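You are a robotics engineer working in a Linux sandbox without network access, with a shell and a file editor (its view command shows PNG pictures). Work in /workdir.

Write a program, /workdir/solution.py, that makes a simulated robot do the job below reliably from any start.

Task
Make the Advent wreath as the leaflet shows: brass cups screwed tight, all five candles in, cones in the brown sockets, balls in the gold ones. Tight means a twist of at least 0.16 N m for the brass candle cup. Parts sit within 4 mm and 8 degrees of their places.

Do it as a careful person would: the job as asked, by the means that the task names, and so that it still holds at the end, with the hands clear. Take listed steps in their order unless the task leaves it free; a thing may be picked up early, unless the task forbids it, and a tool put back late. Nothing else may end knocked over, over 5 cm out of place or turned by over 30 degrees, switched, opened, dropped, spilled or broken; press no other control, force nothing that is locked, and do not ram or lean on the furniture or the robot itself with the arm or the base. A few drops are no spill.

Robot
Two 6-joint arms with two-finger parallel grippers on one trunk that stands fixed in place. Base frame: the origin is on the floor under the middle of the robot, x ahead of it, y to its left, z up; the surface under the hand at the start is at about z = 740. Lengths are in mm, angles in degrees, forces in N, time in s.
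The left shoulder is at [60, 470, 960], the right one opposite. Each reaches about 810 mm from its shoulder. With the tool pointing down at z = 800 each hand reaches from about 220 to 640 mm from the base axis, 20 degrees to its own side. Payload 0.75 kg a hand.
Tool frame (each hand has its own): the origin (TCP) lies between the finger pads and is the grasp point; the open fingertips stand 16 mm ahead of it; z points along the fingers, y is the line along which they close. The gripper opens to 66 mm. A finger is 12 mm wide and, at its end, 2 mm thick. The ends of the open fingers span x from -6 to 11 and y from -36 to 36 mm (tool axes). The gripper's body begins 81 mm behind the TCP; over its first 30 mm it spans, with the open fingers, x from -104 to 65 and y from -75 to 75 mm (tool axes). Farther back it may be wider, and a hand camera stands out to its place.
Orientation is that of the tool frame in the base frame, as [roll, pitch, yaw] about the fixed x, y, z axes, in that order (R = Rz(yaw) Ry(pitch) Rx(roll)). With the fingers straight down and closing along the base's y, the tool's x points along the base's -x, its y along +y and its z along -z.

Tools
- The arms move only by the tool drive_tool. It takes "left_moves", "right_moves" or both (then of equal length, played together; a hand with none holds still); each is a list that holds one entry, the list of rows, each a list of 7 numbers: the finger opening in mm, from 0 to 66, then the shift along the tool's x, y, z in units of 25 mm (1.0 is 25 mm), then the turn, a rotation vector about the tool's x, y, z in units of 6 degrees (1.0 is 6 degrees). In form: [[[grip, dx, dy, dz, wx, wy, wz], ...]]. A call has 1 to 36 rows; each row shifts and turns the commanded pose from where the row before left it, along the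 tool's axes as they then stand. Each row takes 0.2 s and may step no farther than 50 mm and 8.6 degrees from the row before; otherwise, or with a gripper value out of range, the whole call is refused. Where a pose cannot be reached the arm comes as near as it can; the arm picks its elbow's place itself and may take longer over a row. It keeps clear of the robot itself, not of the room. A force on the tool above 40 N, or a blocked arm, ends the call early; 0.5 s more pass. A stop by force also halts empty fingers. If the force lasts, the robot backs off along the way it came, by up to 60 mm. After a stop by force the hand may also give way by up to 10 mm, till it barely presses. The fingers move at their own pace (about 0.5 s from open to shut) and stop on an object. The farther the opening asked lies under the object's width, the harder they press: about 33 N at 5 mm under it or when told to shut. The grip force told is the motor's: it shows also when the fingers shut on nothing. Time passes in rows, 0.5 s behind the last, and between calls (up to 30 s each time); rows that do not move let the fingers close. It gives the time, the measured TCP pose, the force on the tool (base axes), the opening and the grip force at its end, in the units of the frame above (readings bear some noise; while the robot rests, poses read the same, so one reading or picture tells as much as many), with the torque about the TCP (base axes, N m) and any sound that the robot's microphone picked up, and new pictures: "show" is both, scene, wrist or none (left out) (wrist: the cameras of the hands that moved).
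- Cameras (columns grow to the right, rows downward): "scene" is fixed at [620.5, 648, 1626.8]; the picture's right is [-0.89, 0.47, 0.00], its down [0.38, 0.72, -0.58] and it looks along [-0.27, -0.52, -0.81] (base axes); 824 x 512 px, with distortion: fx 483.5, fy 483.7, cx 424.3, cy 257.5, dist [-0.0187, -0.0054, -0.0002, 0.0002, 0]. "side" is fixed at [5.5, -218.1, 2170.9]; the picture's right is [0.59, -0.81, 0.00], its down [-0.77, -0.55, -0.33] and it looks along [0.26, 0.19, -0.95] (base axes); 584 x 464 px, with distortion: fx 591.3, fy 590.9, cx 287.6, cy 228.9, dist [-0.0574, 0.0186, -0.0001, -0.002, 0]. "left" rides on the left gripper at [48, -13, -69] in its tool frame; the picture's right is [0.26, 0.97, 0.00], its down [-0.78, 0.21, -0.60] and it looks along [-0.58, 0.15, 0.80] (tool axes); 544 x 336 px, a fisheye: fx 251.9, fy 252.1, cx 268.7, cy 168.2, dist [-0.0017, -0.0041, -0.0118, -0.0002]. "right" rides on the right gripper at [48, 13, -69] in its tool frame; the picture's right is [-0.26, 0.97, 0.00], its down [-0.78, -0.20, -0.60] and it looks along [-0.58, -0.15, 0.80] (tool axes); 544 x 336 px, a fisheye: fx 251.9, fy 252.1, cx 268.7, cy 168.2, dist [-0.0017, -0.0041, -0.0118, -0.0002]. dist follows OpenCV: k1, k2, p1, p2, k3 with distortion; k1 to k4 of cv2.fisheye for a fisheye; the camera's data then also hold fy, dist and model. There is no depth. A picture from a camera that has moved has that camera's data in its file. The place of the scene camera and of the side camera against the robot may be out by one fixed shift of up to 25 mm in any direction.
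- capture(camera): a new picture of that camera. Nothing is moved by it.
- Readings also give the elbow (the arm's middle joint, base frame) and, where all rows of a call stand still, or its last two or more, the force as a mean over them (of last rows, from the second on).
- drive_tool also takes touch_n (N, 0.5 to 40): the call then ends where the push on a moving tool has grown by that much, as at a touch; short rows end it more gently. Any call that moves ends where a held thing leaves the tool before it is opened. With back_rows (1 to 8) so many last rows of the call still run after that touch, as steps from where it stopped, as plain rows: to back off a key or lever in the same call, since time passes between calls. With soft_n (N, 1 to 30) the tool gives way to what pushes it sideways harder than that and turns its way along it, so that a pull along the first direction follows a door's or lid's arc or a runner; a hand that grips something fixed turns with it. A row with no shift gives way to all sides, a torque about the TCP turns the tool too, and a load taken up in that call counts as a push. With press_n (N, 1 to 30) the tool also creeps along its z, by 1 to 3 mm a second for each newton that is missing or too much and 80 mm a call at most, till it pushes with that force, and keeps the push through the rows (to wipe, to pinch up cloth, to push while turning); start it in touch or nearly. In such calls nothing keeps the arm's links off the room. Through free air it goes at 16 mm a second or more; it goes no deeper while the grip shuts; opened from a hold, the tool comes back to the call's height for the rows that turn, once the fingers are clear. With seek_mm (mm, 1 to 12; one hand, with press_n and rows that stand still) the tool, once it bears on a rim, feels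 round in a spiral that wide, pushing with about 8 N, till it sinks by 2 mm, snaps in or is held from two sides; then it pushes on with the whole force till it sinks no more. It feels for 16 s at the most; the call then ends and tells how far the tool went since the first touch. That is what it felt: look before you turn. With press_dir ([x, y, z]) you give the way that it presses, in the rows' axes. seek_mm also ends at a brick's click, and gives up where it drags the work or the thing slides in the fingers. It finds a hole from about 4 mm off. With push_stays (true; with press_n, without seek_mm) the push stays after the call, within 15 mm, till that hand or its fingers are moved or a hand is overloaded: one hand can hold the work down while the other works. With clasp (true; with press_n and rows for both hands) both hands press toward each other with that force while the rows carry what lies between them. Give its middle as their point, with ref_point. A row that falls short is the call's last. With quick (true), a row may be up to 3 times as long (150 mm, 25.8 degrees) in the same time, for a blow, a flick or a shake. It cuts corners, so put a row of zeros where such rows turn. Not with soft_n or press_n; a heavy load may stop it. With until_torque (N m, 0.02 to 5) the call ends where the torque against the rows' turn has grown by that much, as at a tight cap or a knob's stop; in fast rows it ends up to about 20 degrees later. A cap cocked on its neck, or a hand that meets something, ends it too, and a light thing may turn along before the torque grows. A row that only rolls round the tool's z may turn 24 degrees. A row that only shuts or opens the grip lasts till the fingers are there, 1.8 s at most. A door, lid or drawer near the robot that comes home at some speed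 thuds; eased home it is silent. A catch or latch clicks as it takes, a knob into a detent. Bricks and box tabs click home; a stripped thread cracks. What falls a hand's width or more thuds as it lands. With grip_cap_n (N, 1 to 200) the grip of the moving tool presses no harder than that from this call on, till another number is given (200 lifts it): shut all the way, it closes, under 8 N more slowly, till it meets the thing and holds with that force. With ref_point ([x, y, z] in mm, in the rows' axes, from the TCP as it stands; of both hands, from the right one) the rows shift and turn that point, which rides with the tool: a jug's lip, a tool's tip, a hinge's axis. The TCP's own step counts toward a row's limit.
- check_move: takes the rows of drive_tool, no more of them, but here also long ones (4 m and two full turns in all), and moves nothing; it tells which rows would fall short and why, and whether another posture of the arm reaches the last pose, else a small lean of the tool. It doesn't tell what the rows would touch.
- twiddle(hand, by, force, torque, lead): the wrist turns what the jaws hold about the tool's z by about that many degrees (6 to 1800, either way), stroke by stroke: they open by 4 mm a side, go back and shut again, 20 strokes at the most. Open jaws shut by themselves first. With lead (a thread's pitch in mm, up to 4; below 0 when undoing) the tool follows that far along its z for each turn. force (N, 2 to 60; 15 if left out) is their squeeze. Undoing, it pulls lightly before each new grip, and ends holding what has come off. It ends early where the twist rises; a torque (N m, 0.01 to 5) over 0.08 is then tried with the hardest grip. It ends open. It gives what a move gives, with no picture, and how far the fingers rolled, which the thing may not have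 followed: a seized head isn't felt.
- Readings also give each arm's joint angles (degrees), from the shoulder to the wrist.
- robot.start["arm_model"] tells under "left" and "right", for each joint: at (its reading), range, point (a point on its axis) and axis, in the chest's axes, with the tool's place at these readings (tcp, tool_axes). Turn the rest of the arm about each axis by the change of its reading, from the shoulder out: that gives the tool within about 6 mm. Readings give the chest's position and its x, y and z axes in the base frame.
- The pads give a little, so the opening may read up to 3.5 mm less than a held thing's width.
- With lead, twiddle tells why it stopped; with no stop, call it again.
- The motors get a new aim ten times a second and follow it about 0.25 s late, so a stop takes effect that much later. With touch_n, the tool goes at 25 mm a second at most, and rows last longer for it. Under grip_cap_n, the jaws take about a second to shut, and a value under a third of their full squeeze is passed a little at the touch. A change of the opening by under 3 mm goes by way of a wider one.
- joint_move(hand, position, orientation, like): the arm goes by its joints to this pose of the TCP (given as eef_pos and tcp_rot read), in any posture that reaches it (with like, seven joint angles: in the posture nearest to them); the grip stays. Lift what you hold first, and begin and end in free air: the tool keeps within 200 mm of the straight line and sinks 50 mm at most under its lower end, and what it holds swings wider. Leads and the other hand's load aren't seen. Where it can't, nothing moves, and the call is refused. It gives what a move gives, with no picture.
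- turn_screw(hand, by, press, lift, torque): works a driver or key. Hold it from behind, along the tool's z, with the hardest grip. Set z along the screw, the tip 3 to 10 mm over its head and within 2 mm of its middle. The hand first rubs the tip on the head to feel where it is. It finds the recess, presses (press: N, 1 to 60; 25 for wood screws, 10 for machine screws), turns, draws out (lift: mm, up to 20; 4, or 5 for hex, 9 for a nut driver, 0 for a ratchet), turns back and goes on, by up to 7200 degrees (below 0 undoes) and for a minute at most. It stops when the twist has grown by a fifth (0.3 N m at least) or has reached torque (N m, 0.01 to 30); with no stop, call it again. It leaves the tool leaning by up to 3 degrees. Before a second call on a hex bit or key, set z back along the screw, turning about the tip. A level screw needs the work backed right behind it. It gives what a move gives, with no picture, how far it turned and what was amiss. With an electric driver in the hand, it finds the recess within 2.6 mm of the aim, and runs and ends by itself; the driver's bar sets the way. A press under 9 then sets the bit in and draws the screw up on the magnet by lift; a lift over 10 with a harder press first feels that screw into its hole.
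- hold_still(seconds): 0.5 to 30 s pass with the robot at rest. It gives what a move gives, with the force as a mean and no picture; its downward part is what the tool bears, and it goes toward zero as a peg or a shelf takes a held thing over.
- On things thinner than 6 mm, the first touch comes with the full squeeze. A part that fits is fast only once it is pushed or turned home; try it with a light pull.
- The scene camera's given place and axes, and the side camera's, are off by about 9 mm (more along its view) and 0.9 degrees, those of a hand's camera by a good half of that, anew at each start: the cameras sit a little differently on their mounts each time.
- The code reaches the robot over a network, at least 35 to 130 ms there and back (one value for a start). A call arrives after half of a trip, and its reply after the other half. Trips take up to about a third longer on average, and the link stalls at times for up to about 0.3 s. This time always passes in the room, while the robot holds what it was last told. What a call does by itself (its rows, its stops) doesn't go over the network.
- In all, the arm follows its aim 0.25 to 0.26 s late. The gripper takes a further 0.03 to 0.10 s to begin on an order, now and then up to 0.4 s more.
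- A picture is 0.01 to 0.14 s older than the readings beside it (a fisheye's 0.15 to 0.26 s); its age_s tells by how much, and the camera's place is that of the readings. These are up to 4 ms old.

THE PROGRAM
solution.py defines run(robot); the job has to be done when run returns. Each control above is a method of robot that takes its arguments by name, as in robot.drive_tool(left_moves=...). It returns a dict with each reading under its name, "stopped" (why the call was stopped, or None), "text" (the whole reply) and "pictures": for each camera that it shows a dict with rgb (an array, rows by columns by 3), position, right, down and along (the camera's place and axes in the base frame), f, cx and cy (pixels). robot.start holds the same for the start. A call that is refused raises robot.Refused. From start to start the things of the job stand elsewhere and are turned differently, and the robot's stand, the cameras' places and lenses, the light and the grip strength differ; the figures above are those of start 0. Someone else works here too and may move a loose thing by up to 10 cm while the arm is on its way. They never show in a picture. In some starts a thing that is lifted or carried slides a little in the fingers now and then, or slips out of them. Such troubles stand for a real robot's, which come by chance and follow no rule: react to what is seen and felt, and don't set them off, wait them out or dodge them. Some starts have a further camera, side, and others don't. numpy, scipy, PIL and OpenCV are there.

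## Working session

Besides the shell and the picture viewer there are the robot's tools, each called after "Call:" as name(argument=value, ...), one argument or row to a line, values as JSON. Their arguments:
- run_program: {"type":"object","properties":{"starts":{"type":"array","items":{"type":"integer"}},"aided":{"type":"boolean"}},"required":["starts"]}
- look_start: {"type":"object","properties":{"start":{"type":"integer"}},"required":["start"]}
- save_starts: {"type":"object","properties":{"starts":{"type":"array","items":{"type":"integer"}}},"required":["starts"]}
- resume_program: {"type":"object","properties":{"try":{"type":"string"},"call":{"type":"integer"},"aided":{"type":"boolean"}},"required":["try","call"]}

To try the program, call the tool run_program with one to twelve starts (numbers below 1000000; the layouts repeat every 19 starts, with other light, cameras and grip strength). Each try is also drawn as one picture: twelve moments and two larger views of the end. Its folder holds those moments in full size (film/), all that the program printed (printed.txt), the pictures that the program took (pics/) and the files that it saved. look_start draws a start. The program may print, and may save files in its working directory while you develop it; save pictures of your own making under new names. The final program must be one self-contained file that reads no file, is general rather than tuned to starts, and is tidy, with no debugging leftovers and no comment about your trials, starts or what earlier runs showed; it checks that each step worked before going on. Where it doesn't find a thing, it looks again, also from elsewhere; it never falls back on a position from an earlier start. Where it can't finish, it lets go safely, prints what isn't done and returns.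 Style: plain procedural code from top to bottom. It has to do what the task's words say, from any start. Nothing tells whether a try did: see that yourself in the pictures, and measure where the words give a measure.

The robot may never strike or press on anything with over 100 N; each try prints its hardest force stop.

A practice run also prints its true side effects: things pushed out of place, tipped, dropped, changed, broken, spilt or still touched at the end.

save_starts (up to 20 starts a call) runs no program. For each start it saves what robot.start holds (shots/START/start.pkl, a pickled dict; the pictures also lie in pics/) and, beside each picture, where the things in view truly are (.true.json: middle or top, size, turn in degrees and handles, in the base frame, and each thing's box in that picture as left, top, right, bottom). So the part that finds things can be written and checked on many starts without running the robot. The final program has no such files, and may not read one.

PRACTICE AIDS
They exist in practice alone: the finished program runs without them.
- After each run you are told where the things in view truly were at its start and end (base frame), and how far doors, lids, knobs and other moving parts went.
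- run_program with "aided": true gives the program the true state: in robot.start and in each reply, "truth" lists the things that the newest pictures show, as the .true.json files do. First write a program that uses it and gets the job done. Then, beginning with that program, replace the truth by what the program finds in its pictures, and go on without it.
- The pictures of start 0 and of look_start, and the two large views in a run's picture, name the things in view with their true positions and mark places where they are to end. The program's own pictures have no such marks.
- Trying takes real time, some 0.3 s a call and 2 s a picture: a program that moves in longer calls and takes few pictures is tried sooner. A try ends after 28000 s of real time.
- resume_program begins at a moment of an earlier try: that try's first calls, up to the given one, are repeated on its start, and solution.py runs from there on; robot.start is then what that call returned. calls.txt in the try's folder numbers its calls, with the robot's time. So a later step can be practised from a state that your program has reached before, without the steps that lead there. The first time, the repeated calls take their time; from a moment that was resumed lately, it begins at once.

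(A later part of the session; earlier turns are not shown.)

```bash
cd /workdir/dev; ls -la; wc -l p*.py; sed -n 180,195p p4_ring.py; cat p8_run.py
```

```text
total 808
drwxr-xr-x  3 agent agent   4096 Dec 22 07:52 .
drwxr-xr-x 10 agent agent   4096 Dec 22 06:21 ..
drwxr-xr-x  2 agent agent   4096 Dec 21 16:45 __pycache__
-rw-r--r--  1 agent agent    621 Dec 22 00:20 b1.py
-rw-r--r--  1 agent agent   1778 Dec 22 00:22 b2.py
-rw-r--r--  1 agent agent    802 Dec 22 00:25 b3.py
-rw-r--r--  1 agent agent    659 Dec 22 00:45 b4.py
-rw-r--r--  1 agent agent   1423 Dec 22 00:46 b5.py
-rw-r--r--  1 agent agent   2116 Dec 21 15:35 ba0.py
-rw-r--r--  1 agent agent    938 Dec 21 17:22 build.py
-rw-r--r--  1 agent agent   1316 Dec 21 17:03 c1.py
-rw-r--r--  1 agent agent    417 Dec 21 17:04 c2.py
-rw-r--r--  1 agent agent    622 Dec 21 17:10 c3.py
-rw-r--r--  1 agent agent   1052 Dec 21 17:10 c4.py
-rw-r--r--  1 agent agent   1177 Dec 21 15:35 cam.py
-rw-r--r--  1 agent agent 110516 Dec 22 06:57 core.py
-rw-r--r--  1 agent agent    652 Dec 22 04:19 cs.py
-rw-r--r--  1 agent agent   1457 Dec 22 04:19 cs2.py
-rw-r--r--  1 agent agent    614 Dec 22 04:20 cs3.py
-rw-r--r--  1 agent agent   1369 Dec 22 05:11 cs4.py
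-rw-r--r--  1 agent agent    248 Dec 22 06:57 drops.txt
-rw-r--r--  1 agent agent   1549 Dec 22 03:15 dv.py
-rw-r--r--  1 agent agent   3095 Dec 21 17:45 e1.py
-rw-r--r--  1 agent agent    759 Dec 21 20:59 e10.py
-rw-r--r--  1 agent agent   6514 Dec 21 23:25 e11.py
-rw-r--r--  1 agent agent   3621 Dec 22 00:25 e12.py
-rw-r--r--  1 agent agent   1295 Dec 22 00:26 e13.py
-rw-r--r--  1 agent agent   1670 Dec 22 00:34 e14.py
-rw-r--r--  1 agent agent   3896 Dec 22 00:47 e15.py
-rw-r--r--  1 agent agent   1586 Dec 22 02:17 e16.py
-rw-r--r--  1 agent agent    174 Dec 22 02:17 e17.py
-rw-r--r--  1 agent agent   2526 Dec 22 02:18 e18.py
-rw-r--r--  1 agent agent   3647 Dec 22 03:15 e19.py
-rw-r--r--  1 agent agent  13442 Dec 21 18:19 e2.py
-rw-r--r--  1 agent agent  25116 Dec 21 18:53 e3.py
-rw-r--r--  1 agent agent   5913 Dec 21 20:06 e4.py
-rw-r--r--  1 agent agent   1349 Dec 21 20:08 e5.py
-rw-r--r--  1 agent agent    797 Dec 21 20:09 e6.py
-rw-r--r--  1 agent agent  13269 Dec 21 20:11 e7.py
-rw-r--r--  1 agent agent   8629 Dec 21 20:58 e8.py
-rw-r--r--  1 agent agent   1809 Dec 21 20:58 e9.py
-rw-r--r--  1 agent agent    237 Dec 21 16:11 ed.py
-rw-r--r--  1 agent agent   1107 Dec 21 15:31 ex.py
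-rw-r--r--  1 agent agent    721 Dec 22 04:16 f1.py
-rw-r--r--  1 agent agent   1638 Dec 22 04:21 final.py
-rw-r--r--  1 agent agent   6378 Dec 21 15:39 fit0.py
-rw-r--r--  1 agent agent    749 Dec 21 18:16 g1.py
-rw-r--r--  1 agent agent    760 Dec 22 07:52 g10.py
-rw-r--r--  1 agent agent    862 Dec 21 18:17 g2.py
-rw-r--r--  1 agent agent   1433 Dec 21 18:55 g3.py
-rw-r--r--  1 agent agent    712 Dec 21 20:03 g4.py
-rw-r--r--  1 agent agent    944 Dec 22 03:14 g5.py
-rw-r--r--  1 agent agent    379 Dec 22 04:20 g6.py
-rw-r--r--  1 agent agent    541 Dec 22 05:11 g7.py
-rw-r--r--  1 agent agent   1513 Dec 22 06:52 g8.py
-rw-r--r--  1 agent agent    999 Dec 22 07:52 g9.py
-rw-r--r--  1 agent agent   1217 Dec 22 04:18 hs.py
-rw-r--r--  1 agent agent    875 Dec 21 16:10 k1.py
-rw-r--r--  1 agent agent    603 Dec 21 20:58 k10.py
-rw-r--r--  1 agent agent    803 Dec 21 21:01 k11.py
-rw-r--r--  1 agent agent    791 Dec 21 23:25 k12.py
-rw-r--r--  1 agent agent    638 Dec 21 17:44 k2.py
-rw-r--r--  1 agent agent   1184 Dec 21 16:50 k3.py
-rw-r--r--  1 agent agent    739 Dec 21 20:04 k4.py
-rw-r--r--  1 agent agent    776 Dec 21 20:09 k5.py
-rw-r--r--  1 agent agent    616 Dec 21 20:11 k6.py
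-rw-r--r--  1 agent agent   1202 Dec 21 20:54 k7.py
-rw-r--r--  1 agent agent   1829 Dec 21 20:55 k8.py
-rw-r--r--  1 agent agent    723 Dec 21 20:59 k9.py
-rw-r--r--  1 agent agent   1860 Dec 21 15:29 kin.py
-rw-r--r--  1 agent agent    822 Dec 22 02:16 l1.py
-rw-r--r--  1 agent agent    677 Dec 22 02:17 l2.py
-rw-r--r--  1 agent agent   1078 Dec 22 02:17 l3.py
-rwxr-xr-x  1 agent agent    237 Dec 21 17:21 lg
-rwxr-xr-x  1 agent agent    387 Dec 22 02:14 lg2
-rw-r--r--  1 agent agent    784 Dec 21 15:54 m1.py
-rw-r--r--  1 agent agent    912 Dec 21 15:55 m2.py
-rw-r--r--  1 agent agent    865 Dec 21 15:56 m3.py
-rw-r--r--  1 agent agent    903 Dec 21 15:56 m4.py
-rw-r--r--  1 agent agent   1443 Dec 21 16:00 m5.py
-rw-r--r--  1 agent agent   1919 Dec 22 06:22 mc.py
-rw-r--r--  1 agent agent    830 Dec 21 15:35 mont.py
-rw-r--r--  1 agent agent    713 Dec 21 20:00 mp.py
-rw-r--r--  1 agent agent   3948 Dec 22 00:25 p1_base.py
-rw-r--r--  1 agent agent   8066 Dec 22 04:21 p2_motion.py
-rw-r--r--  1 agent agent  11434 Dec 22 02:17 p3_vision.py
-rw-r--r--  1 agent agent   9608 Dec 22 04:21 p4_ring.py
-rw-r--r--  1 agent agent  23840 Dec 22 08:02 p5_things.py
-rw-r--r--  1 agent agent  17603 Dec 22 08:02 p6_plan.py
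-rw-r--r--  1 agent agent  25213 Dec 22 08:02 p7_skills.py
-rw-r--r--  1 agent agent   4773 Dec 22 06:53 p8_run.py
-rw-r--r--  1 agent agent   6668 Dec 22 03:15 p9_debug.py
-rw-r--r--  1 agent agent    740 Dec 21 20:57 pl.py
-rw-r--r--  1 agent agent   1042 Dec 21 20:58 s1.py
-rw-r--r--  1 agent agent    367 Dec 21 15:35 show.py
-rwxr-xr-x  1 agent agent    360 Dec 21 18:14 sm
-rw-r--r--  1 agent agent 100853 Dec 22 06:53 solution_final.py
-rw-r--r--  1 agent agent      3 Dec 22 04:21 spoil.txt
-rw-r--r--  1 agent agent   1401 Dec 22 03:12 st1.py
-rw-r--r--  1 agent agent    664 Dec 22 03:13 st2.py
-rw-r--r--  1 agent agent    288 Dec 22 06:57 steps.txt
-rw-r--r--  1 agent agent    969 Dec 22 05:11 sum.py
-rw-r--r--  1 agent agent   1536 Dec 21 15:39 t1.py
-rw-r--r--  1 agent agent   2053 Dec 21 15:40 t2.py
-rw-r--r--  1 agent agent   1782 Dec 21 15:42 t3.py
-rw-r--r--  1 agent agent     84 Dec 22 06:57 topple.txt
-rwxr-xr-x  1 agent agent    468 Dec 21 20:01 tries
-rw-r--r--  1 agent agent   1652 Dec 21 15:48 x1.py
-rw-r--r--  1 agent agent    669 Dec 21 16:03 x2.py
-rw-r--r--  1 agent agent   1534 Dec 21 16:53 x3.py
-rw-r--r--  1 agent agent    928 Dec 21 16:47 x4.py
-rw-r--r--  1 agent agent   3524 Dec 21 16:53 xlib.py
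-rw-r--r--  1 agent agent    475 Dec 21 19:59 zz.py
   118 p1_base.py
   191 p2_motion.py
   229 p3_vision.py
   200 p4_ring.py
   470 p5_things.py
   341 p6_plan.py
   519 p7_skills.py
   138 p8_run.py
   103 p9_debug.py
    11 pl.py
  2320 total
    raise Trouble("the ring was not seen well enough")


def begin(robot):
    start = robot.start
    ring_at, leaflet_at = np.array([[400.0, -50.0, TABLE], [620.0, -50.0, TABLE]])    # where to look first
    WORLD.update({"robot": robot, "things": [], "boxes": {}, "band": FIR_BAND, "wall": -np.inf,
                  "ring": (ring_at, np.eye(3)), "leaflet": (leaflet_at, np.eye(3)),
                  "step": None, "surveys": 0, "failures": [], "fell short": [], "leaned": []})
    for hand in SIDE:
        picture = start["pictures"][hand]
        p, R = read_pose(start, hand)
        axes = Rotation.from_matrix(np.array([picture["right"], picture["down"], picture["along"]]).T).as_matrix()
        mount = R.T @ (np.array(picture["position"]) - p), R.T @ axes
        ARM[hand] = {"offset": np.zeros(6), "bias": np.zeros(6), "mount": mount, "camera": mount,
                     "grip": OPEN, "held": None, "adrift": True, "wood": table_colour(picture["rgb"])}


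# ---------------------------------------------------------------- the job

STEPS = ("cup", "pillar", "cone", "ball", "candle")
NAMES = {"cup": "brass cups screwed tight", "pillar": "pillar candle in the dish", "cone": "cones in the brown sockets",
         "ball": "balls in the gold sockets", "candle": "red candles in the cups"}


def carry(route, kind):
    if route is None:
        WORLD["band"] = BARE_BAND
        raise Trouble("no loose %s is within reach" % kind)
    hand, thing, angle, goal = route
    if not pick_up(hand, thing, angle, skew=goal["place"] is None):
        return
    if goal["place"] is None:
        set_down(hand, goal)
    else:
        put_in(hand, goal["place"])


def astray(things):
    """Those of these parts that lie on or inside the ring."""
    return [t for t in things if np.linalg.norm((middle_of(t) - WORLD["ring"][0])[:2]) < RING_RADIUS + 40]


def bring_round(degrees):
    """Turn the ring, and look again if that may have carried a loose part along."""
    carried = astray([t for kind in STEPS for t in loose(kind)])
    turn_ring_to(degrees)
    if carried:
        survey()


def next_cup():
    """Screw a cup tight, or bring one to a stud, or turn the ring to bring studs within reach."""
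    studs = workable(unfinished("cup"), 0)
    for stud in studs:
        if stud in mounted("cup"):
            return screw_tight(mounted("cup")[stud])
    for cups in (astray(loose("cup")), loose("cup") if studs else []):
        route = best_route(cups, studs) or best_shift(cups, studs or BELONGS["cup"])
        if route:
            return carry(route, "cup")
    if studs:
        return carry(None, "cup")
    turn = max(range(-180, 181, 15), key=lambda a: (len(workable(unfinished("cup"), a)), -abs(a)))
    if not turn:
        raise Trouble("no stud can be brought within reach")
    bring_round(ring_turn() + turn)


def next_part(kind):
    """Fill the place farthest from the loose parts, or else lay an awkward part down anew."""
    parts, supplier = mounted(kind), shoulder("left" if kind in PICKS else "right")
    places = [k for k in unfinished(kind) if k in usable(kind)]
    for place in sorted(places, key=lambda k: (k not in parts, -np.linalg.norm(spot(k, 0) - supplier))):
        route = relayed_route(kind, place, 18) or relayed_route(kind, place, 6)
        if route:
            return carry(route, kind)
    carry(best_shift(loose(kind), places) or best_shift(loose(kind), usable(kind)), kind)


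def recover(trouble):
    """Free the hands and look at everything again."""
    print("Trouble:", trouble)
    DEBUG('TROUBLE', trouble)
    WORLD["failures"] += [(hand, *here(hand)) for hand in SIDE if not parked(hand)]
    for hand in SIDE:
        free_hand(hand)
    survey()


def next_action(abandoned):
    """Do what comes next by the leaflet; returns False when nothing is left."""
    steps = [kind for kind in STEPS if kind not in abandoned and set(unfinished(kind)) & set(usable(kind))]
    WORLD["step"] = steps[0] if steps else None
    if WORLD["step"] == "cup":
        next_cup()
    elif abs(ring_turn()) > 22 and "turn" not in abandoned and not mounted("pillar"):
        WORLD["step"] = "turn"
        bring_round(handy_turn())
    elif steps:
        next_part(steps[0])
    else:
        return False
    return True


def assemble():
    """Work through the leaflet, looking again after each trouble and once more at the end."""
    troubles, trouble, checked = [], None, False
    for _ in range(150):
        try:
            if trouble:
                recover(trouble)
                trouble = None
            if next_action([step for step in troubles if troubles.count(step) >= 7] + DEBUG_SKIP()):
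                checked = False
            elif checked:
                return
            else:
                survey()
                checked = True
        except Trouble as error:
            trouble = error
            troubles.append(WORLD["step"])
            if troubles.count(WORLD["step"]) > 9:
                return


def withdraw(hand):
    """Leave the hand empty and clear of the work."""
    for _ in range(3):
        try:
            free_hand(hand)
            return park(hand)
        except Trouble as trouble:
            print("Trouble:", trouble)


def run(robot):
    begin(robot)
    try:
        calibrate()
        WORLD.update({"ring at first": WORLD["ring"][1], "wall": WORLD["ring"][0][1] - WALL_FROM_RING})
        survey()
        DEBUG_PREPARE()
        assemble()
    except Trouble as trouble:
        print("Trouble:", trouble)
    for hand in SIDE:
        withdraw(hand)
    DEBUG('END')
    for kind in STEPS:
        if unfinished(kind):
            print("Not done: %s (%d missing)" % (NAMES[kind], len(unfinished(kind))))
```

```bash
cd /workdir/dev; cat build.py final.py ed.py; cat p9_debug.py; for f in steps.txt drops.txt topple.txt spoil.txt; do echo $f; cat $f; echo; done
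```

```text
import sys,glob,os
os.chdir('/workdir/dev')
src=''.join(open(f).read() for f in sorted(glob.glob('p[1-9]_*.py')))
open('core.py','w').write(src)
if len(sys.argv)>1: src+="\n"+open("xlib.py").read()+"\n"+open(sys.argv[1]).read()
else: src=src.replace('def run(robot):','def _run(robot):')+'\ndef run(robot):\n    _run(Spy(robot))\n'
open('/workdir/solution.py','w').write(src)
import symtable,builtins
top=symtable.symtable(src,'solution.py','exec'); known={s.get_name() for s in top.get_symbols() if s.is_assigned() or s.is_imported() or s.is_namespace()}|set(dir(builtins)); used=set()
def walk(t):
    for s in t.get_symbols():
        if s.is_global() and s.is_referenced():
            used.add(s.get_name())
            if s.get_name() not in known: print('UNDEFINED',s.get_name(),'in',t.get_name())
    for c in t.get_children(): walk(c)
walk(top)
un=[n for n in known-set(dir(builtins))-used if n!='run']
if un: print('unused',un)
import glob,re,os,subprocess,ast
os.chdir('/workdir/dev')
src=''.join(open(f).read() for f in sorted(glob.glob('p[1-8]_*.py')))
out=[]
for l in src.split('\n'):
    s=l.strip()
    if s.startswith('DEBUG') or '; DEBUG(' in s or ': DEBUG(' in s or s=='before = ARM[hand]["held"]["p"]': continue
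    out.append(l.replace(' + DEBUG_SKIP()',''))
src='\n'.join(out)
src=re.sub(r'\n{4,}','\n\n\n',src).rstrip()+'\n'
assert 'DEBUG' not in src and 'TRUTH' not in src
ast.parse(src)
open('/workdir/solution.py','w').write(src)
open('/workdir/dev/solution_final.py','w').write(src)
# unused locals / undefined names
import symtable,builtins
top=symtable.symtable(src,'solution.py','exec'); known={s.get_name() for s in top.get_symbols() if s.is_assigned() or s.is_imported() or s.is_namespace()}|set(dir(builtins))
tree=ast.parse(src); loads={n.id for n in ast.walk(tree) if isinstance(n,ast.Name) and isinstance(n.ctx,ast.Load)}
def walk(t):
    for s in t.get_symbols():
        if s.is_global() and s.is_referenced() and s.get_name() not in known: print('UNDEFINED',s.get_name(),t.get_name())
    for c in t.get_children(): walk(c)
walk(top)
print('unused globals',[n for n in known-set(dir(builtins))-loads if n!='run'])
for fn in tree.body:
    if isinstance(fn,ast.FunctionDef):
        st={n.id for n in ast.walk(fn) if isinstance(n,ast.Name) and isinstance(n.ctx,ast.Store)}|{a.arg for a in fn.args.args}
        ld={n.id for n in ast.walk(fn) if isinstance(n,ast.Name) and isinstance(n.ctx,ast.Load)}
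        if st-ld-{'_'}: print('unused in',fn.name,st-ld-{'_'})
print(len(src.split('\n')),'lines; longest',max(map(len,src.split('\n'))))
def sub(f,a,b):
    s=open(f).read(); assert s.count(a)==1,(f,a,s.count(a)); open(f,'w').write(s.replace(a,b))
def cut(f,a,b,new):
    s=open(f).read(); i=s.index(a); j=s.index(b,i+1) if b else len(s); open(f,'w').write(s[:i]+new+s[j:])

# ---------------------------------------------------------------- debugging (not in the final program)
import pickle as _pickle, os as _os, time as _time
np.set_printoptions(suppress=True, linewidth=220, precision=2)
_N = [0]
_LOG = [None]
def DEBUG(*args):
    import copy
    if _LOG[0] is None: _LOG[0] = open('debug.txt', 'a', buffering=1)
    out = []; view = None; fits = []
    for a in args:
        if isinstance(a, dict) and 'image' in a: view = a
        elif isinstance(a, dict) and 'good' in a:
            fits.append(a); out.append('[n%d s%.2f p%s sp%s]' % (a['count'], a['share'], a['p'].round(1), a['spread'][:3].round(1)))
        elif isinstance(a, (float, np.floating)): out.append('%.2f' % a)
        else: out.append(str(a))
    tag = ''
    if view is not None:
        if 'id' not in view:
            _N[0] += 1; view['id'] = _N[0]
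        _os.makedirs('dbg', exist_ok=True)
        keep = {k: v for k, v in view.items() if k not in ('maps', 'free', 'depth', 'image')}
        keep['png'] = cv2.imencode('.png', view['image'].astype(np.uint8))[1]
        keep['fits'] = view['fits'] = view.get('fits', []) + [{k: f[k] for k in ('uv', 'good', 'p', 'R')} for f in fits]
        keep['ARM'] = copy.deepcopy({h: {k: v for k, v in a.items() if k != 'view'} for h, a in ARM.items()}); keep['WORLD'] = copy.deepcopy({k: v for k, v in WORLD.items() if k != 'robot'})
        keep['text'] = ' '.join(out)[:60]
        _pickle.dump(keep, open('dbg/%03d.pkl' % view['id'], 'wb')); tag = '#%d' % view['id']
    rb = WORLD.get('robot')
    _LOG[0].write('c%d t%.0f %s %s\n' % (getattr(rb, 'n', 0), getattr(rb, 't', 0), tag, ' '.join(out)))

class Spy:
    def __init__(self, robot):
        self.robot = robot; self.start = robot.start; self.Refused = robot.Refused; self.n = 0; self.t = 0; self.truth = robot.start.get('truth')
        self.f = open('replies.txt', 'a', buffering=1); self.raw = open('raw.pkl', 'ab')
        self.no = int(_os.getcwd().split('start')[-1]); self.rng = np.random.default_rng(self.no)
        try: self.drops = list(eval(open('/workdir/dev/drops.txt').read()).get(self.no, ()))
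        except Exception: self.drops = []
    def inject(self, fn, k):
        hand = 'left' if 'left_moves' in k else 'right'; rows = k[hand + '_moves'][0]; held = ARM[hand]['held']
        if not (held and held['kind'] in self.drops and len(rows) > 5 and rows[0][0] == 0 and len(k) == 1 and max(abs(r[1]) + abs(r[2]) for r in rows) > 0.5 and self.rng.random() < 0.6): return None
        self.drops.remove(held['kind']); n = int(self.rng.integers(0, len(rows) - 1))
        fn(**{hand + '_moves': [rows[:n] + [[66] + r[1:] for r in rows[n:n + 2]] + [[66, 0, 0, 0, 0, 0, 0]] * 2]})
        r = dict(fn(**{hand + '_moves': [[[0, 0, 0, 0, 0, 0, 0]]]})); r['stopped'] = 'the held thing left the tool'; r['text'] += ' left the tool'
        DEBUG('INJECTED', held['kind'], r[hand + '_eef_pos'])
        return r
    def __getattr__(self, name):
        fn = getattr(self.robot, name)
        def call(**k):
            r = self.inject(fn, k) if name == 'drive_tool' else None
            r = r or fn(**k); self.n += 1; self.t = r.get('t', self.t); self.last = r
            if r.get('truth'): self.truth = r['truth']
            if name != 'capture':
                _pickle.dump((self.n, name, k, {a: b for a, b in r.items() if a not in ('pictures', 'truth')}, {h: ARM[h].get('command') for h in ARM}), self.raw); self.raw.flush()
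            hand = k.get('hand') or ('left' if 'left_moves' in k else 'right')
            extra = [l for l in r['text'].split('\n') if not l.startswith(('t:', 'left_', 'right_', 'chest', 'taken')) and 'joints allow' not in l]
            if name != 'capture':
                self.f.write('c%d t%.1f %s %s %s pos%s F%s T%s g%s/%s %s %s\n' % (self.n, self.t, name, hand, {a: (len(b[0]) if a.endswith('moves') else b) for a, b in k.items() if a != 'hand'},
                    r.get(hand + '_eef_pos'), r.get(hand + '_ft_force'), r.get(hand + '_wrist_torque'), r.get(hand + '_grip_width'), r.get(hand + '_gripper_force'), r.get('stopped') or '', extra or ''))
            return r
        return call

def SOUNDS():
    return [l for l in WORLD['robot'].last['text'].split('\n') if 'sound' in l or 'heard' in l or 'click' in l] or ''
def TRUTH(p, r=25):
    return [(t['name'][:6], t['centre'], t['yaw'], t['tilt'], t['foot_top_z']) for t in WORLD['robot'].truth or [] if np.linalg.norm((np.array(t['centre']) - p)[:2]) < r or 'ring' in t['name']]

def DEBUG_STEPS():
    try: return eval(open('/workdir/dev/steps.txt').read()).get(int(_os.getcwd().split('start')[-1]), STEPS)
    except Exception: return STEPS
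def DEBUG_SKIP():
    return [k for k in STEPS if k not in DEBUG_STEPS()]

def DEBUG_PREPARE():
    rb = WORLD['robot']
    try: kinds = eval(open('/workdir/dev/topple.txt').read()).get(rb.no, ())
    except Exception: kinds = ()
    for kind in kinds:
        try:
            hand, thing, angle, goal = best_route([t for t in loose(kind) if standing(t)], BELONGS[kind])
            pick_up(hand, thing, angle); spots = clear_spots(hand, 90)
            for _ in range(200):
                pt = spots[rb.rng.integers(len(spots))]; axis = tilted(rb.rng.uniform(0, 360), 45 if kind != 'cup' else 60)
                g = new_part(kind, pt + 45 * UP - 40 * axis * [1, 1, 0], axis)
                R = pointing(bearing(hand, pt) + rb.rng.uniform(-90, 90)); p, R = holding(hand, g['p'], R, axis); p, R = holding(hand, g['p'], R, axis)
                q = joints_for(hand, p, R)
                if q is not None and q[4] > 0.4 and clearance_gauge(hand, 66, held=ARM[hand]['held'])(q) > 15: break
            travel(hand, p, R); ARM[hand]['held'] = None; drive(hand, [ARM[hand]['q']], OPEN, rest=6); rise(hand, 60)
            WORLD['things'].append(resting(kind, pt, np.degrees(np.arctan2(axis[1], axis[0])), 90))
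            DEBUG('TOPPLED', kind, pt, axis)
        except (Trouble, TypeError) as e: DEBUG('PREPARE FAILED', e); free_hand(hand)
    if kinds:
        survey(); r = rb.robot.drive_tool(left_moves=[[[OPEN, 0, 0, 0, 0, 0, 0]]], show='scene')
        cv2.imwrite('toppled.png', r['pictures']['scene']['rgb'][:, :, ::-1])
        for t in r['truth']:
            if t['tilt'] > 5: DEBUG('TRUE', t)

def DEBUG_SPOIL(hand):
    rb = WORLD['robot']; held = ARM[hand]['held']
    try: rate = eval(open('/workdir/dev/spoil.txt').read()).get(rb.no, 0)
    except Exception: rate = 0
    if held['kind'] in PICKS and rb.rng.random() < rate:
        d = rb.rng.uniform(4.5, 8) * radial(rb.rng.uniform(0, 6.3)); held['p'] = held['p'] + ARM[hand]['R'].T @ d
        DEBUG('SPOILED', d, ARM[hand]['R'].T @ d)
steps.txt
{215: ('cup', 'pillar'), 300: ('cup', 'pillar'), 301: ('cup', 'pillar'), 302: ('cup', 'pillar'), 304: ('cup', 'pillar'), 306: ('cup', 'pillar'), 307: ('cup', 'pillar'), 308: ('cup', 'pillar'), 309: ('cup', 'pillar'), 310: ('cup', 'pillar'), 316: ('cup', 'pillar'), 317: ('cup', 'pillar')}
drops.txt
{300: ('cup', 'cup', 'pillar'), 304: ('cup', 'cup', 'pillar'), 306: ('cup', 'cup', 'pillar'), 307: ('cup', 'cup', 'pillar'), 308: ('cup', 'cup', 'pillar'), 309: ('cup', 'cup', 'pillar'), 310: ('cup', 'cup', 'pillar'), 316: ('cup', 'cup', 'pillar')}
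topple.txt
{301: ('cup', 'cup', 'cup'), 302: ('cup', 'cup', 'cup'), 317: ('cup', 'cup', 'cup')}
spoil.txt
{}
```

```bash
cd /workdir/dev; cat p1_base.py p2_motion.py p4_ring.py
```

```text
"""Assemble the Advent wreath in the leaflet's order: cups, pillar, cones, balls, red candles.

Lengths are in mm. Each arm first calibrates itself and its camera against the ring;
after that every grasp and insertion is aimed by fitting outlines in the wrist pictures.
"""
import cv2
import numpy as np
from scipy.optimize import least_squares
from scipy.spatial.distance import cdist
from scipy.spatial.transform import Rotation

# ---------------------------------------------------------------- geometry

TABLE = 740.0
# The robot's platform, and the half width and the top of each arm's foot on it.
PLATFORM_EDGE, PLATFORM_TOP = 181.0, 835.0
FOOT_SIZE, FOOT_TOP = 76.0, 985.0
UP = np.array([0.0, 0.0, 1.0])
SIDE = {"left": 1.0, "right": -1.0}
OTHER = {"left": "right", "right": "left"}
UPPER_ARM, ELBOW_STEP, FOREARM, HAND_LENGTH = 300.0, 59.55, 300.0, 199.8
JOINT_LOW = np.radians([-170, -100, 24, -170, -100, -170])
JOINT_HIGH = np.radians([170, 67, 172, 170, 122, 170])
OPEN = 66.0

ARM = {}      # per hand: readings, command, calibration, what it holds
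WORLD = {}    # the robot and all that is known about the table


class Trouble(Exception):
    """A step did not work; the caller may look again and retry."""


def unit(v):
    return v / (np.linalg.norm(v, axis=-1, keepdims=True) + 1e-12)


def rot_y(a):
    c, s = np.cos(a), np.sin(a)
    return np.array([[c, 0, s], [0, 1, 0], [-s, 0, c]])


def rot_z(a):
    c, s = np.cos(a), np.sin(a)
    return np.array([[c, -s, 0], [s, c, 0], [0, 0, 1]])


def from_vector(v):
    return cv2.Rodrigues(np.asarray(v, float))[0]


def to_vector(R):
    return Rotation.from_matrix(R).as_rotvec()


def pointing(yaw, pitch=0.0):
    """Tool axes: fingers down, leaning forward by pitch toward the direction yaw (degrees)."""
    return rot_z(np.radians(yaw)) @ rot_y(np.radians(180.0 - pitch))


def shoulder(hand):
    return np.array([60.0, 470.0 * SIDE[hand], 960.0])


def bearing(hand, point):
    d = np.asarray(point, float)[:2] - shoulder(hand)[:2]
    return np.degrees(np.arctan2(d[1], d[0]))


def chain(hand, q):
    """Tool place and axes, and each joint's place and axis."""
    R1 = rot_z(q[0])
    R2 = R1 @ rot_y(q[1])
    R3 = R2 @ rot_y(q[2])
    R4 = R3 @ rot_z(q[3])
    R5 = R4 @ rot_y(q[4])
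    R6 = R5 @ rot_z(q[5])
    base = shoulder(hand)
    elbow = base + R2 @ [ELBOW_STEP, 0, UPPER_ARM]
    wrist = elbow + FOREARM * R3[:, 2]
    places = np.array([base, base, elbow, wrist, wrist, wrist])
    axes = np.array([UP, R2[:, 1], R3[:, 1], R4[:, 2], R5[:, 1], R6[:, 2]])
    return wrist + HAND_LENGTH * R6[:, 2], R6, places, axes


def forward(hand, q):
    return chain(hand, q)[:2]


def jacobian(hand, q, point=None):
    p, _, places, axes = chain(hand, q)
    return np.vstack([np.cross(axes, (p if point is None else point) - places).T, axes.T])


def inverse(hand, p, R):
    """Joint angles for a tool pose (elbow up, wrist bent down), or None if out of reach."""
    w = p - HAND_LENGTH * R[:, 2] - shoulder(hand)
    reach = np.hypot(w[0], w[1])
    link, step = np.hypot(ELBOW_STEP, UPPER_ARM), np.arctan2(ELBOW_STEP, UPPER_ARM)
    cosine = (w @ w - link ** 2 - FOREARM ** 2) / (2 * link * FOREARM)
    if abs(cosine) > 1:
        return None
    bend = np.arccos(cosine)
    waist = np.arctan2(w[1], w[0])
    lean = np.arctan2(reach, w[2]) - np.arctan2(FOREARM * np.sin(bend), link + FOREARM * np.cos(bend)) - step
    M = (rot_z(waist) @ rot_y(lean + bend + step)).T @ R
    return np.array([waist, lean, bend + step, np.arctan2(M[1, 2], M[0, 2]),
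                     np.arccos(np.clip(M[2, 2], -1, 1)), np.arctan2(M[2, 1], -M[2, 0])])


def joints_for(hand, p, R):
    """The motor angles that truly put the tool at this pose, or None if the arm cannot."""
    q = inverse(hand, np.asarray(p, float), R)
    if q is None:
        return None
    q = q - ARM[hand]["offset"]
    return q if np.all(q > JOINT_LOW) and np.all(q < JOINT_HIGH) else None


# ---------------------------------------------------------------- motion

# Friction: a moving joint comes to rest this far behind its aim.
LAG = np.radians([0.32, 0.66, 0.48, 0.10, 0.12, 0.25])


def read_pose(reply, hand):
    return (np.array(reply[hand + "_eef_pos"], float),
            Rotation.from_euler("xyz", reply[hand + "_tcp_rot"], degrees=True).as_matrix())


def note(reply):
    """Take over a reply's readings; the finely read tool pose sharpens the joint angles."""
    for hand, arm in ARM.items():
        if hand + "_eef_pos" not in reply:
            continue
        s = -SIDE[hand]
        q = np.radians(np.array(reply[hand + "_joint angles"], float)[[0, 1, 3, 4, 5, 6]]) * [s, 1, 1, s, 1, s]
        p, R = read_pose(reply, hand)
        p0, R0 = forward(hand, q)
        weight = np.array([10.0] * 3 + [1200.0] * 3)
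        J = jacobian(hand, q) * weight[:, None]
        error = np.r_[p - p0, to_vector(R @ R0.T)] * weight
        arm["q"] = q + np.linalg.solve(J.T @ J + 600.0 ** 2 * np.eye(6), J.T @ error)
        arm["p"], arm["R"] = forward(hand, arm["q"] + arm["offset"])
        arm["readings"] = list(reply[hand + "_joint angles"])
        arm["width"] = reply[hand + "_grip_width"]
        arm["squeeze"] = reply[hand + "_gripper_force"]
        arm["wrench"] = np.r_[reply[hand + "_ft_force"], reply[hand + "_wrist_torque"]]
    return reply


def droop(hand, q):
    """How far each joint settles beyond its command: the arm's weight, and a part learned on the way."""
    elbow, wrist = (chain(hand, q)[2][2:4] - shoulder(hand)) @ radial(q[0])
    return np.radians([0, (wrist + 0.6 * elbow) / 485, (wrist - elbow) / 540, 0, 0.07, 0]) + ARM[hand]["bias"]


def play(hand, rows, options):
    try:
        return note(WORLD["robot"].drive_tool(**{hand + "_moves": [rows]}, **options))
    except WORLD["robot"].Refused as refusal:
        ARM[hand].update(command=ARM[hand]["q"].copy(), adrift=True)
        raise Trouble("a move was refused: %s" % refusal)


def drive(hand, aims, grip=None, rest=0, **options):
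    """Play a list of joint aims as rows of the drive tool; returns why it stopped early, or None."""
    arm = ARM[hand]
    if grip is not None:
        arm["grip"] = float(np.clip(grip, 0, OPEN))
    p0, R0 = forward(hand, arm["command"])
    rows = []
    for q in aims:
        arm["command"] = q - droop(hand, q)
        p1, R1 = forward(hand, arm["command"])
        turn = to_vector(R0.T @ R1)
        n = int(max(np.linalg.norm(p1 - p0) / 45, np.degrees(np.linalg.norm(turn)) / 8)) + 1
        for k in range(n):
            shift = (R0 @ from_vector(turn * k / n)).T @ (p1 - p0) / n
            rows.append([arm["grip"], *(shift / 25).tolist(), *(np.degrees(turn) / n / 6).tolist()])
        p0, R0 = p1, R1
    rows += [[arm["grip"], 0, 0, 0, 0, 0, 0]] * rest
    for first in range(0, len(rows), 36):
        reply = play(hand, rows[first:first + 36], options)
        if reply["stopped"] or "out of reach" in reply["text"]:
            arm.update(command=arm["q"].copy(), adrift=True)
            if arm["held"] and "left the tool" in reply["text"]:
                arm["held"] = None
                raise Trouble("a part slipped out of the %s hand" % hand)
            return reply["stopped"] or "out of reach"
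    return None


def anchor(hand):
    """In free air, give the arm an absolute command where it is, so that later rows start from a known one."""
    arm = ARM[hand]
    command = arm["q"] - droop(hand, arm["q"])
    p, R = forward(hand, command)
    try:
        note(WORLD["robot"].joint_move(hand=hand, position=p.tolist(), like=arm["readings"],
                                       orientation=Rotation.from_matrix(R).as_euler("xyz", degrees=True).tolist()))
        arm.update(command=command, adrift=False)
    except WORLD["robot"].Refused:
        pass


def follow(hand, path, grip=None, **options):
    """Move the joints through these angles, leading each by its friction lag."""
    arm = ARM[hand]
    aims, lead, last, run = [], np.zeros(6), arm["q"], np.zeros(6)
    for q in path:
        moving = np.abs(q - last) > np.radians(0.06)
        run = np.where(moving, run * (run * (q - last) > 0) + q - last, run)
        lead, last = np.sign(run) * LAG, np.where(moving, q, last)
        aims.append(q + lead)
    stopped = drive(hand, aims, grip, **options)
    if path and not stopped:
        DEBUG('   follow', hand, np.degrees(arm["q"] - path[-1]), np.sign(run) * (np.abs(run) > np.radians(1.5)), np.degrees(arm["bias"]))
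        arm["bias"] += 0.2 * np.clip(arm["q"] - path[-1], -0.01, 0.01) * (np.abs(run) > np.radians(1.5)) * (not arm["adrift"])
    return stopped


def reachable(hand, p, R):
    q = joints_for(hand, p, R)
    if q is None:
        raise Trouble("the %s hand cannot reach %s" % (hand, np.round(p)))
    return q


def here(hand):
    return ARM[hand]["p"].copy(), ARM[hand]["R"].copy()


def move(hand, p, R, step=30.0):
    """Take the tool along a straight line to a pose."""
    p0, R0 = here(hand)
    turn = to_vector(R0.T @ R)
    n = int(max(np.linalg.norm(p - p0) / step, np.degrees(np.linalg.norm(turn)) / 6)) + 1
    return follow(hand, [reachable(hand, p0 + (p - p0) * s, R0 @ from_vector(turn * s)) for s in np.arange(1, n + 1) / n])


def tip_at(hand, tip):
    return ARM[hand]["p"] + ARM[hand]["R"] @ tip


def nudge(hand, tip, target, height=1.0, step=6.0, push=0.0):
    """A slow, short move of a point of the tool, the shoulder pushing so many mm further down.
    Waist and elbow stick and slip, so they are left at rest."""
    arm = ARM[hand]
    start = tip_at(hand, tip)
    free = [1, 3, 4] if abs(target[2] - start[2]) > height else [3, 4]
    n = int(np.linalg.norm(target - start) / step) + 1
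    q, aims = arm["q"].copy(), []
    for k in range(1, n + 1):
        for _ in range(2):
            p, R = forward(hand, q + arm["offset"])
            J = jacobian(hand, q + arm["offset"], p + R @ tip)[:len(free), free]
            miss = start + (target - start) * k / n - p - R @ tip
            q[free] += np.linalg.solve(J.T @ J + 100 * np.eye(len(free)), J.T @ miss[:len(free)])
        aims.append(q + np.sign(q - arm["q"]) * LAG)
    aims[-1][1] += push / np.linalg.norm((start - shoulder(hand))[:2])
    return drive(hand, aims)


def settle(hand, tip, target, across=1.0, height=1.5, tries=4):
    """Nudge until that point of the tool has arrived."""
    for _ in range(tries):
        miss = target - tip_at(hand, tip)
        DEBUG('   miss', miss)
        if np.hypot(miss[0], miss[1]) < across and abs(miss[2]) < height:
            return
        if np.hypot(miss[0], miss[1]) > 4.5:
            move(hand, ARM[hand]["p"] + miss, ARM[hand]["R"], step=10)
        else:
            nudge(hand, tip, target, height)


def set_grip(hand, width):
    return drive(hand, [], width, rest=1)


def roll(hand, degrees, per_row, **options):
    """Turn the wrist alone, clockwise as the hand sees it; returns why it stopped early, or None."""
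    arm = ARM[hand]
    n = int(abs(degrees) / per_row) + 1
    reply = play(hand, [[arm["grip"], 0, 0, 0, 0, 0, degrees / n / 6]] * n, options)
    arm["command"] = arm["command"] + np.radians([0, 0, 0, 0, 0, degrees])
    if reply["stopped"]:
        arm.update(command=arm["q"].copy(), adrift=True)
    return reply["stopped"]


def between(hand, q0, q1):
    """Joint angles evenly from one posture to another, in steps of about one drive row."""
    (p0, _), (p1, _) = forward(hand, q0), forward(hand, q1)
    n = int(max(np.linalg.norm(p1 - p0) / 36, np.degrees(np.abs(q1 - q0).max()) / 6)) + 1
    return [q0 + (q1 - q0) * k / n for k in range(1, n + 1)]


def swing(hand, p, R):
    """Go straight in joint space to a pose; only for use above everything on the table."""
    goal = joints_for(hand, p, R)
    if goal is None or follow(hand, between(hand, ARM[hand]["q"], goal)):
        raise Trouble("the %s hand did not get to %s" % (hand, np.round(p)))


def parking(hand):
    return np.array([250.0, 400 * SIDE[hand], 1030]), pointing(-20 * SIDE[hand])


# ---------------------------------------------------------------- the ring

# Twelve places round the ring, 30 degrees apart: brown socket, gold socket, stud, and so on.
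RING_RADIUS, SOCKET_TOP, WASHER_TOP = 122.0, 38.0, 21.5
PLACES = RING_RADIUS * radial(np.radians(30.0 * np.arange(12) - 15))
CENTRE = 12
# Half the width of the ring's band, with its fir and without.
FIR_BAND, BARE_BAND = 36.0, 27.0
SOCKET, DISH = tube(7.4, 19.7, SOCKET_TOP), tube(30.8, 7.4, 22.4)


def spot(place, height):
    """The point at this height above the table over a place of the ring."""
    p, R = WORLD["ring"]
    return np.r_[p[:2], TABLE + height] + (0 if place == CENTRE else R @ PLACES[place])


def mounted(kind):
    """The parts of this kind on the ring, by place."""
    return {t["place"]: t for t in WORLD["things"] if t["kind"] == kind and t["place"] is not None}


def set_ring(p, R):
    """Take a new pose of the ring; what is on it goes along."""
    WORLD["ring"] = np.r_[p[:2], TABLE], level(R)
    for thing in WORLD["things"]:
        if thing["place"] is not None:
            thing["p"] = spot(thing["place"], SEAT[thing["kind"]])


def ring_edges(eye):
    """The edges of the ring and its cups, in its frame (origin on the table)."""
    cups, edges = mounted("cup"), []
    for k, place in enumerate(PLACES):
        local = eye - place
        step = np.linalg.norm(local - 30 * UP) / 84
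        if k % 3 < 2:
            P, M = silhouette(SOCKET, local, step)
            edges.append((P + place, M, "shiny" if k % 3 else "brown", k))
        elif k in cups:
            P, M = silhouette(SHAPE["cup"], local - SEAT["cup"] * UP, 1.4 * step)
            edges.append((P + place + SEAT["cup"] * UP, M, "gold", k))
        else:
            P, M = circle(11.0, WASHER_TOP, local, step)
            edges.append((P + place, M, "shiny", k))
    step = np.linalg.norm(eye) / 50
    edges.append((*silhouette(DISH, eye, step), "gold", CENTRE))
    for k in range(4):
        along, across = rot_z(k * np.pi / 2).T[:2]
        for out in (across, -across):
            top = eye @ out < 11.8
            P = np.outer(np.arange(38, 76, step), along) + 11.8 * out + 6.9 * top * UP
            P, M = oriented(P, along, out + (UP if top else -UP), eye)
            keep = ~pierces(DISH, eye, P)
            edges.append((P[keep], M[keep], "green", CENTRE + 1))
    return edges


def top_view(view, material, xs, ys, z):
    """A material's map laid out on a level plane, and where the picture shows that plane."""
    X, Y = np.meshgrid(xs, ys, indexing="ij")
    uv = project(view, np.stack([X, Y, np.full_like(X, z)], -1))
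    seen = sample(view["free"], uv).astype(np.float32)
    return sample(view["maps"][material], uv) * seen, seen


def search_ring(view):
    """Find the ring anywhere on the table in one picture from above; None if it is not there."""
    xs, ys = np.arange(100.0, 750, 3), np.arange(-450.0, 400, 3)
    green = top_view(view, "green", xs, ys, TABLE + 20)[0]
    r = np.hypot(*np.meshgrid(np.arange(-60, 61) * 3.0, np.arange(-60, 61) * 3.0))
    band, beside = (r > 95) & (r < 150), ((r > 40) & (r < 80)) | ((r > 165) & (r < 180))
    score = cv2.filter2D(green, -1, np.float32(band / band.sum() - beside / beside.sum()), borderType=cv2.BORDER_CONSTANT)
    i, j = np.unravel_index(np.argmax(score), score.shape)
    if score[i, j] < 0.15:
        return None
    maps = [cv2.GaussianBlur(top_view(view, m, xs, ys, TABLE + z)[0], (0, 0), 1.5)
            for m, z in (("brown", 32), ("gold", 30), ("gold", 22))]
    maps[0] = maps[0] - 2 * maps[1]
    guesses = []
    for yaw in to_vector(WORLD["ring"][1])[2] + np.radians(np.arange(-45, 45, 2.5)):
        spots = PLACES @ rot_z(yaw).T / 3
        di, dj = np.meshgrid(np.arange(-6, 7), np.arange(-6, 7), indexing="ij")
        total = sum(sample(maps[k % 3], np.stack([j + dj + s[1], i + di + s[0]], -1)) for k, s in enumerate(spots))
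        n = np.argmax(total)
        guesses.append((total.flat[n], yaw, xs[i] + 3 * di.flat[n], ys[j] + 3 * dj.flat[n]))
    fits = [fit([view], ring_edges, np.array([x, y, TABLE]), rot_z(yaw), doubt(12, 3), (8, 6, 4, 3, 3))
            for _, yaw, x, y in sorted(guesses, reverse=True)[:3]]
    best = max(fits, key=lambda f: f["count"])
    return best if best["share"] > 0.5 and best["count"] > 60 else None


def level(R):
    """The turn about the vertical that is nearest to these axes."""
    return rot_z(np.arctan2(R[1, 0] - R[0, 1], R[0, 0] + R[1, 1]))


def solve_calibration():
    """Both arms' joint offsets and camera mounts, and the ring's pose, that explain all sightings of the ring."""
    ring_p, ring_R = WORLD["ring"]
    per_arm = np.r_[np.radians([2.0, 0.7, 0.7, 2.5, 2.5, 3.0]), [5.0] * 3, np.radians([0.6] * 3)]
    expected = np.r_[per_arm, per_arm, 50, 50, 0.2]

    def unpack(y):
        x = y * expected
        arms = {hand: (e[:6], ARM[hand]["mount"][0] + e[6:9], from_vector(e[9:]) @ ARM[hand]["mount"][1])
                for hand, e in zip(SIDE, (x[:12], x[12:24]))}
        return arms, (np.array([ring_p[0] + x[24], ring_p[1] + x[25], TABLE]), rot_z(x[26]) @ ring_R)

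    def misfit(y):
        arms, (p1, R1) = unpack(y)
        errors = [y]
        for hand, q, seen_p, seen_R, weight in WORLD["sightings"]:
            offset, camera_p, camera_R = arms[hand]
            p, R = forward(hand, q + offset)
            c, C = p + R @ camera_p, R @ camera_R
            turn = C @ seen_R @ R1.T
            errors.append(weight @ np.r_[c + C @ seen_p - p1, (turn - turn.T)[[2, 0, 1], [1, 2, 0]] / 2])
        return np.concatenate(errors)

    solved = least_squares(misfit, np.r_[WORLD["calibration"], 0, 0, 0], loss="soft_l1", f_scale=2.5, max_nfev=12).x
    WORLD["calibration"], WORLD["misfit"] = solved[:24], np.sqrt(np.mean(misfit(solved) ** 2))
    arms, WORLD["ring"] = unpack(solved)
    for hand, arm in ARM.items():
        arm["offset"], arm["camera"] = arms[hand][0], arms[hand][1:]
        arm["p"], arm["R"] = forward(hand, arm["q"] + arm["offset"])


def sighting(view, found):
    """The ring's pose in the camera's frame, with a weight that allows for the arm's play."""
    lever = np.eye(6)
    lever[:3, 3:] = np.cross(np.eye(3), found["p"] - view["c"]).T
    covariance = np.linalg.inv(found["information"] + doubt(50, 20)) + lever @ np.linalg.inv(doubt(0.4, 0.12)) @ lever.T
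    weight = np.linalg.cholesky(np.linalg.inv(covariance)).T
    return view["hand"], view["q"], (found["p"] - view["c"]) @ view["R"], view["R"].T @ found["R"], weight


def add_sighting(view, first):
    """Find the ring in a picture and improve the calibration with it."""
    found = None if first else fit([view], ring_edges, *WORLD["ring"], doubt(12, 3), (12, 8, 5, 3, 3))
    if found is None or found["share"] < 0.6:
        found = search_ring(view)
    if found is None:
        return False
    if not WORLD["sightings"]:
        set_ring(found["p"], found["R"])
    WORLD["sightings"].append(sighting(view, found))
    solve_calibration()
    hand = view["hand"]; DEBUG(hand, 'cal', view, found, np.degrees(ARM[hand]['offset']), ARM[hand]['camera'][0], WORLD['ring'][0], WORLD['misfit'])
    return True


def sight_ring(hand):
    """Look at the ring from several postures; returns how often it was seen."""
    seen = 0
    # distance short of the ring's centre, height above the table, turn from the arm's bearing, pitch
    for back, height, turn, pitch in ((120, 230, 0, -8), (110, 190, 0, 0), (80, 170, -65, 0), (90, 145, -30, 20),
                                      (110, 140, 0, 35), (90, 145, 30, 20), (80, 170, 65, 0), (110, 140, 0, 0),
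                                      (170, 250, -45 * SIDE[OTHER[hand]], -10)):
        centre = WORLD["ring"][0]
        yaw = bearing(hand, centre)
        R = pointing(yaw + turn, pitch)
        p = centre - back * radial(np.radians(yaw)) + height * UP
        while joints_for(hand, p + 15 * radial(np.radians(yaw)), R) is None and np.linalg.norm(p - centre) < 400:
            p = p - 10 * radial(np.radians(yaw))
        swing(hand, p, R)
        seen += add_sighting(look(hand), first=seen == 0)
    swing(hand, *parking(hand))
    return seen


def calibrate():
    """Solve for both arms' and cameras' errors; begin anew if the sightings do not agree."""
    swing("left", *parking("left"))
    for _ in range(3):
        WORLD.update(sightings=[], calibration=np.zeros(24))
        if min(sight_ring("right"), sight_ring("left")) >= 5 and WORLD["misfit"] < 3:
            return
    raise Trouble("the ring was not seen well enough")


def begin(robot):
    start = robot.start
    ring_at, leaflet_at = np.array([[400.0, -50.0, TABLE], [620.0, -50.0, TABLE]])    # where to look first
    WORLD.update({"robot": robot, "things": [], "boxes": {}, "band": FIR_BAND, "wall": -np.inf,
                  "ring": (ring_at, np.eye(3)), "leaflet": (leaflet_at, np.eye(3)),
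                  "step": None, "surveys": 0, "failures": [], "fell short": [], "leaned": []})
    for hand in SIDE:
        picture = start["pictures"][hand]
        p, R = read_pose(start, hand)
        axes = Rotation.from_matrix(np.array([picture["right"], picture["down"], picture["along"]]).T).as_matrix()
        mount = R.T @ (np.array(picture["position"]) - p), R.T @ axes
        ARM[hand] = {"offset": np.zeros(6), "bias": np.zeros(6), "mount": mount, "camera": mount,
                     "grip": OPEN, "held": None, "adrift": True, "wood": table_colour(picture["rgb"])}
    note(start)
    for hand, arm in ARM.items():
        arm["command"] = arm["q"] - droop(hand, arm["q"])
        anchor(hand)
```

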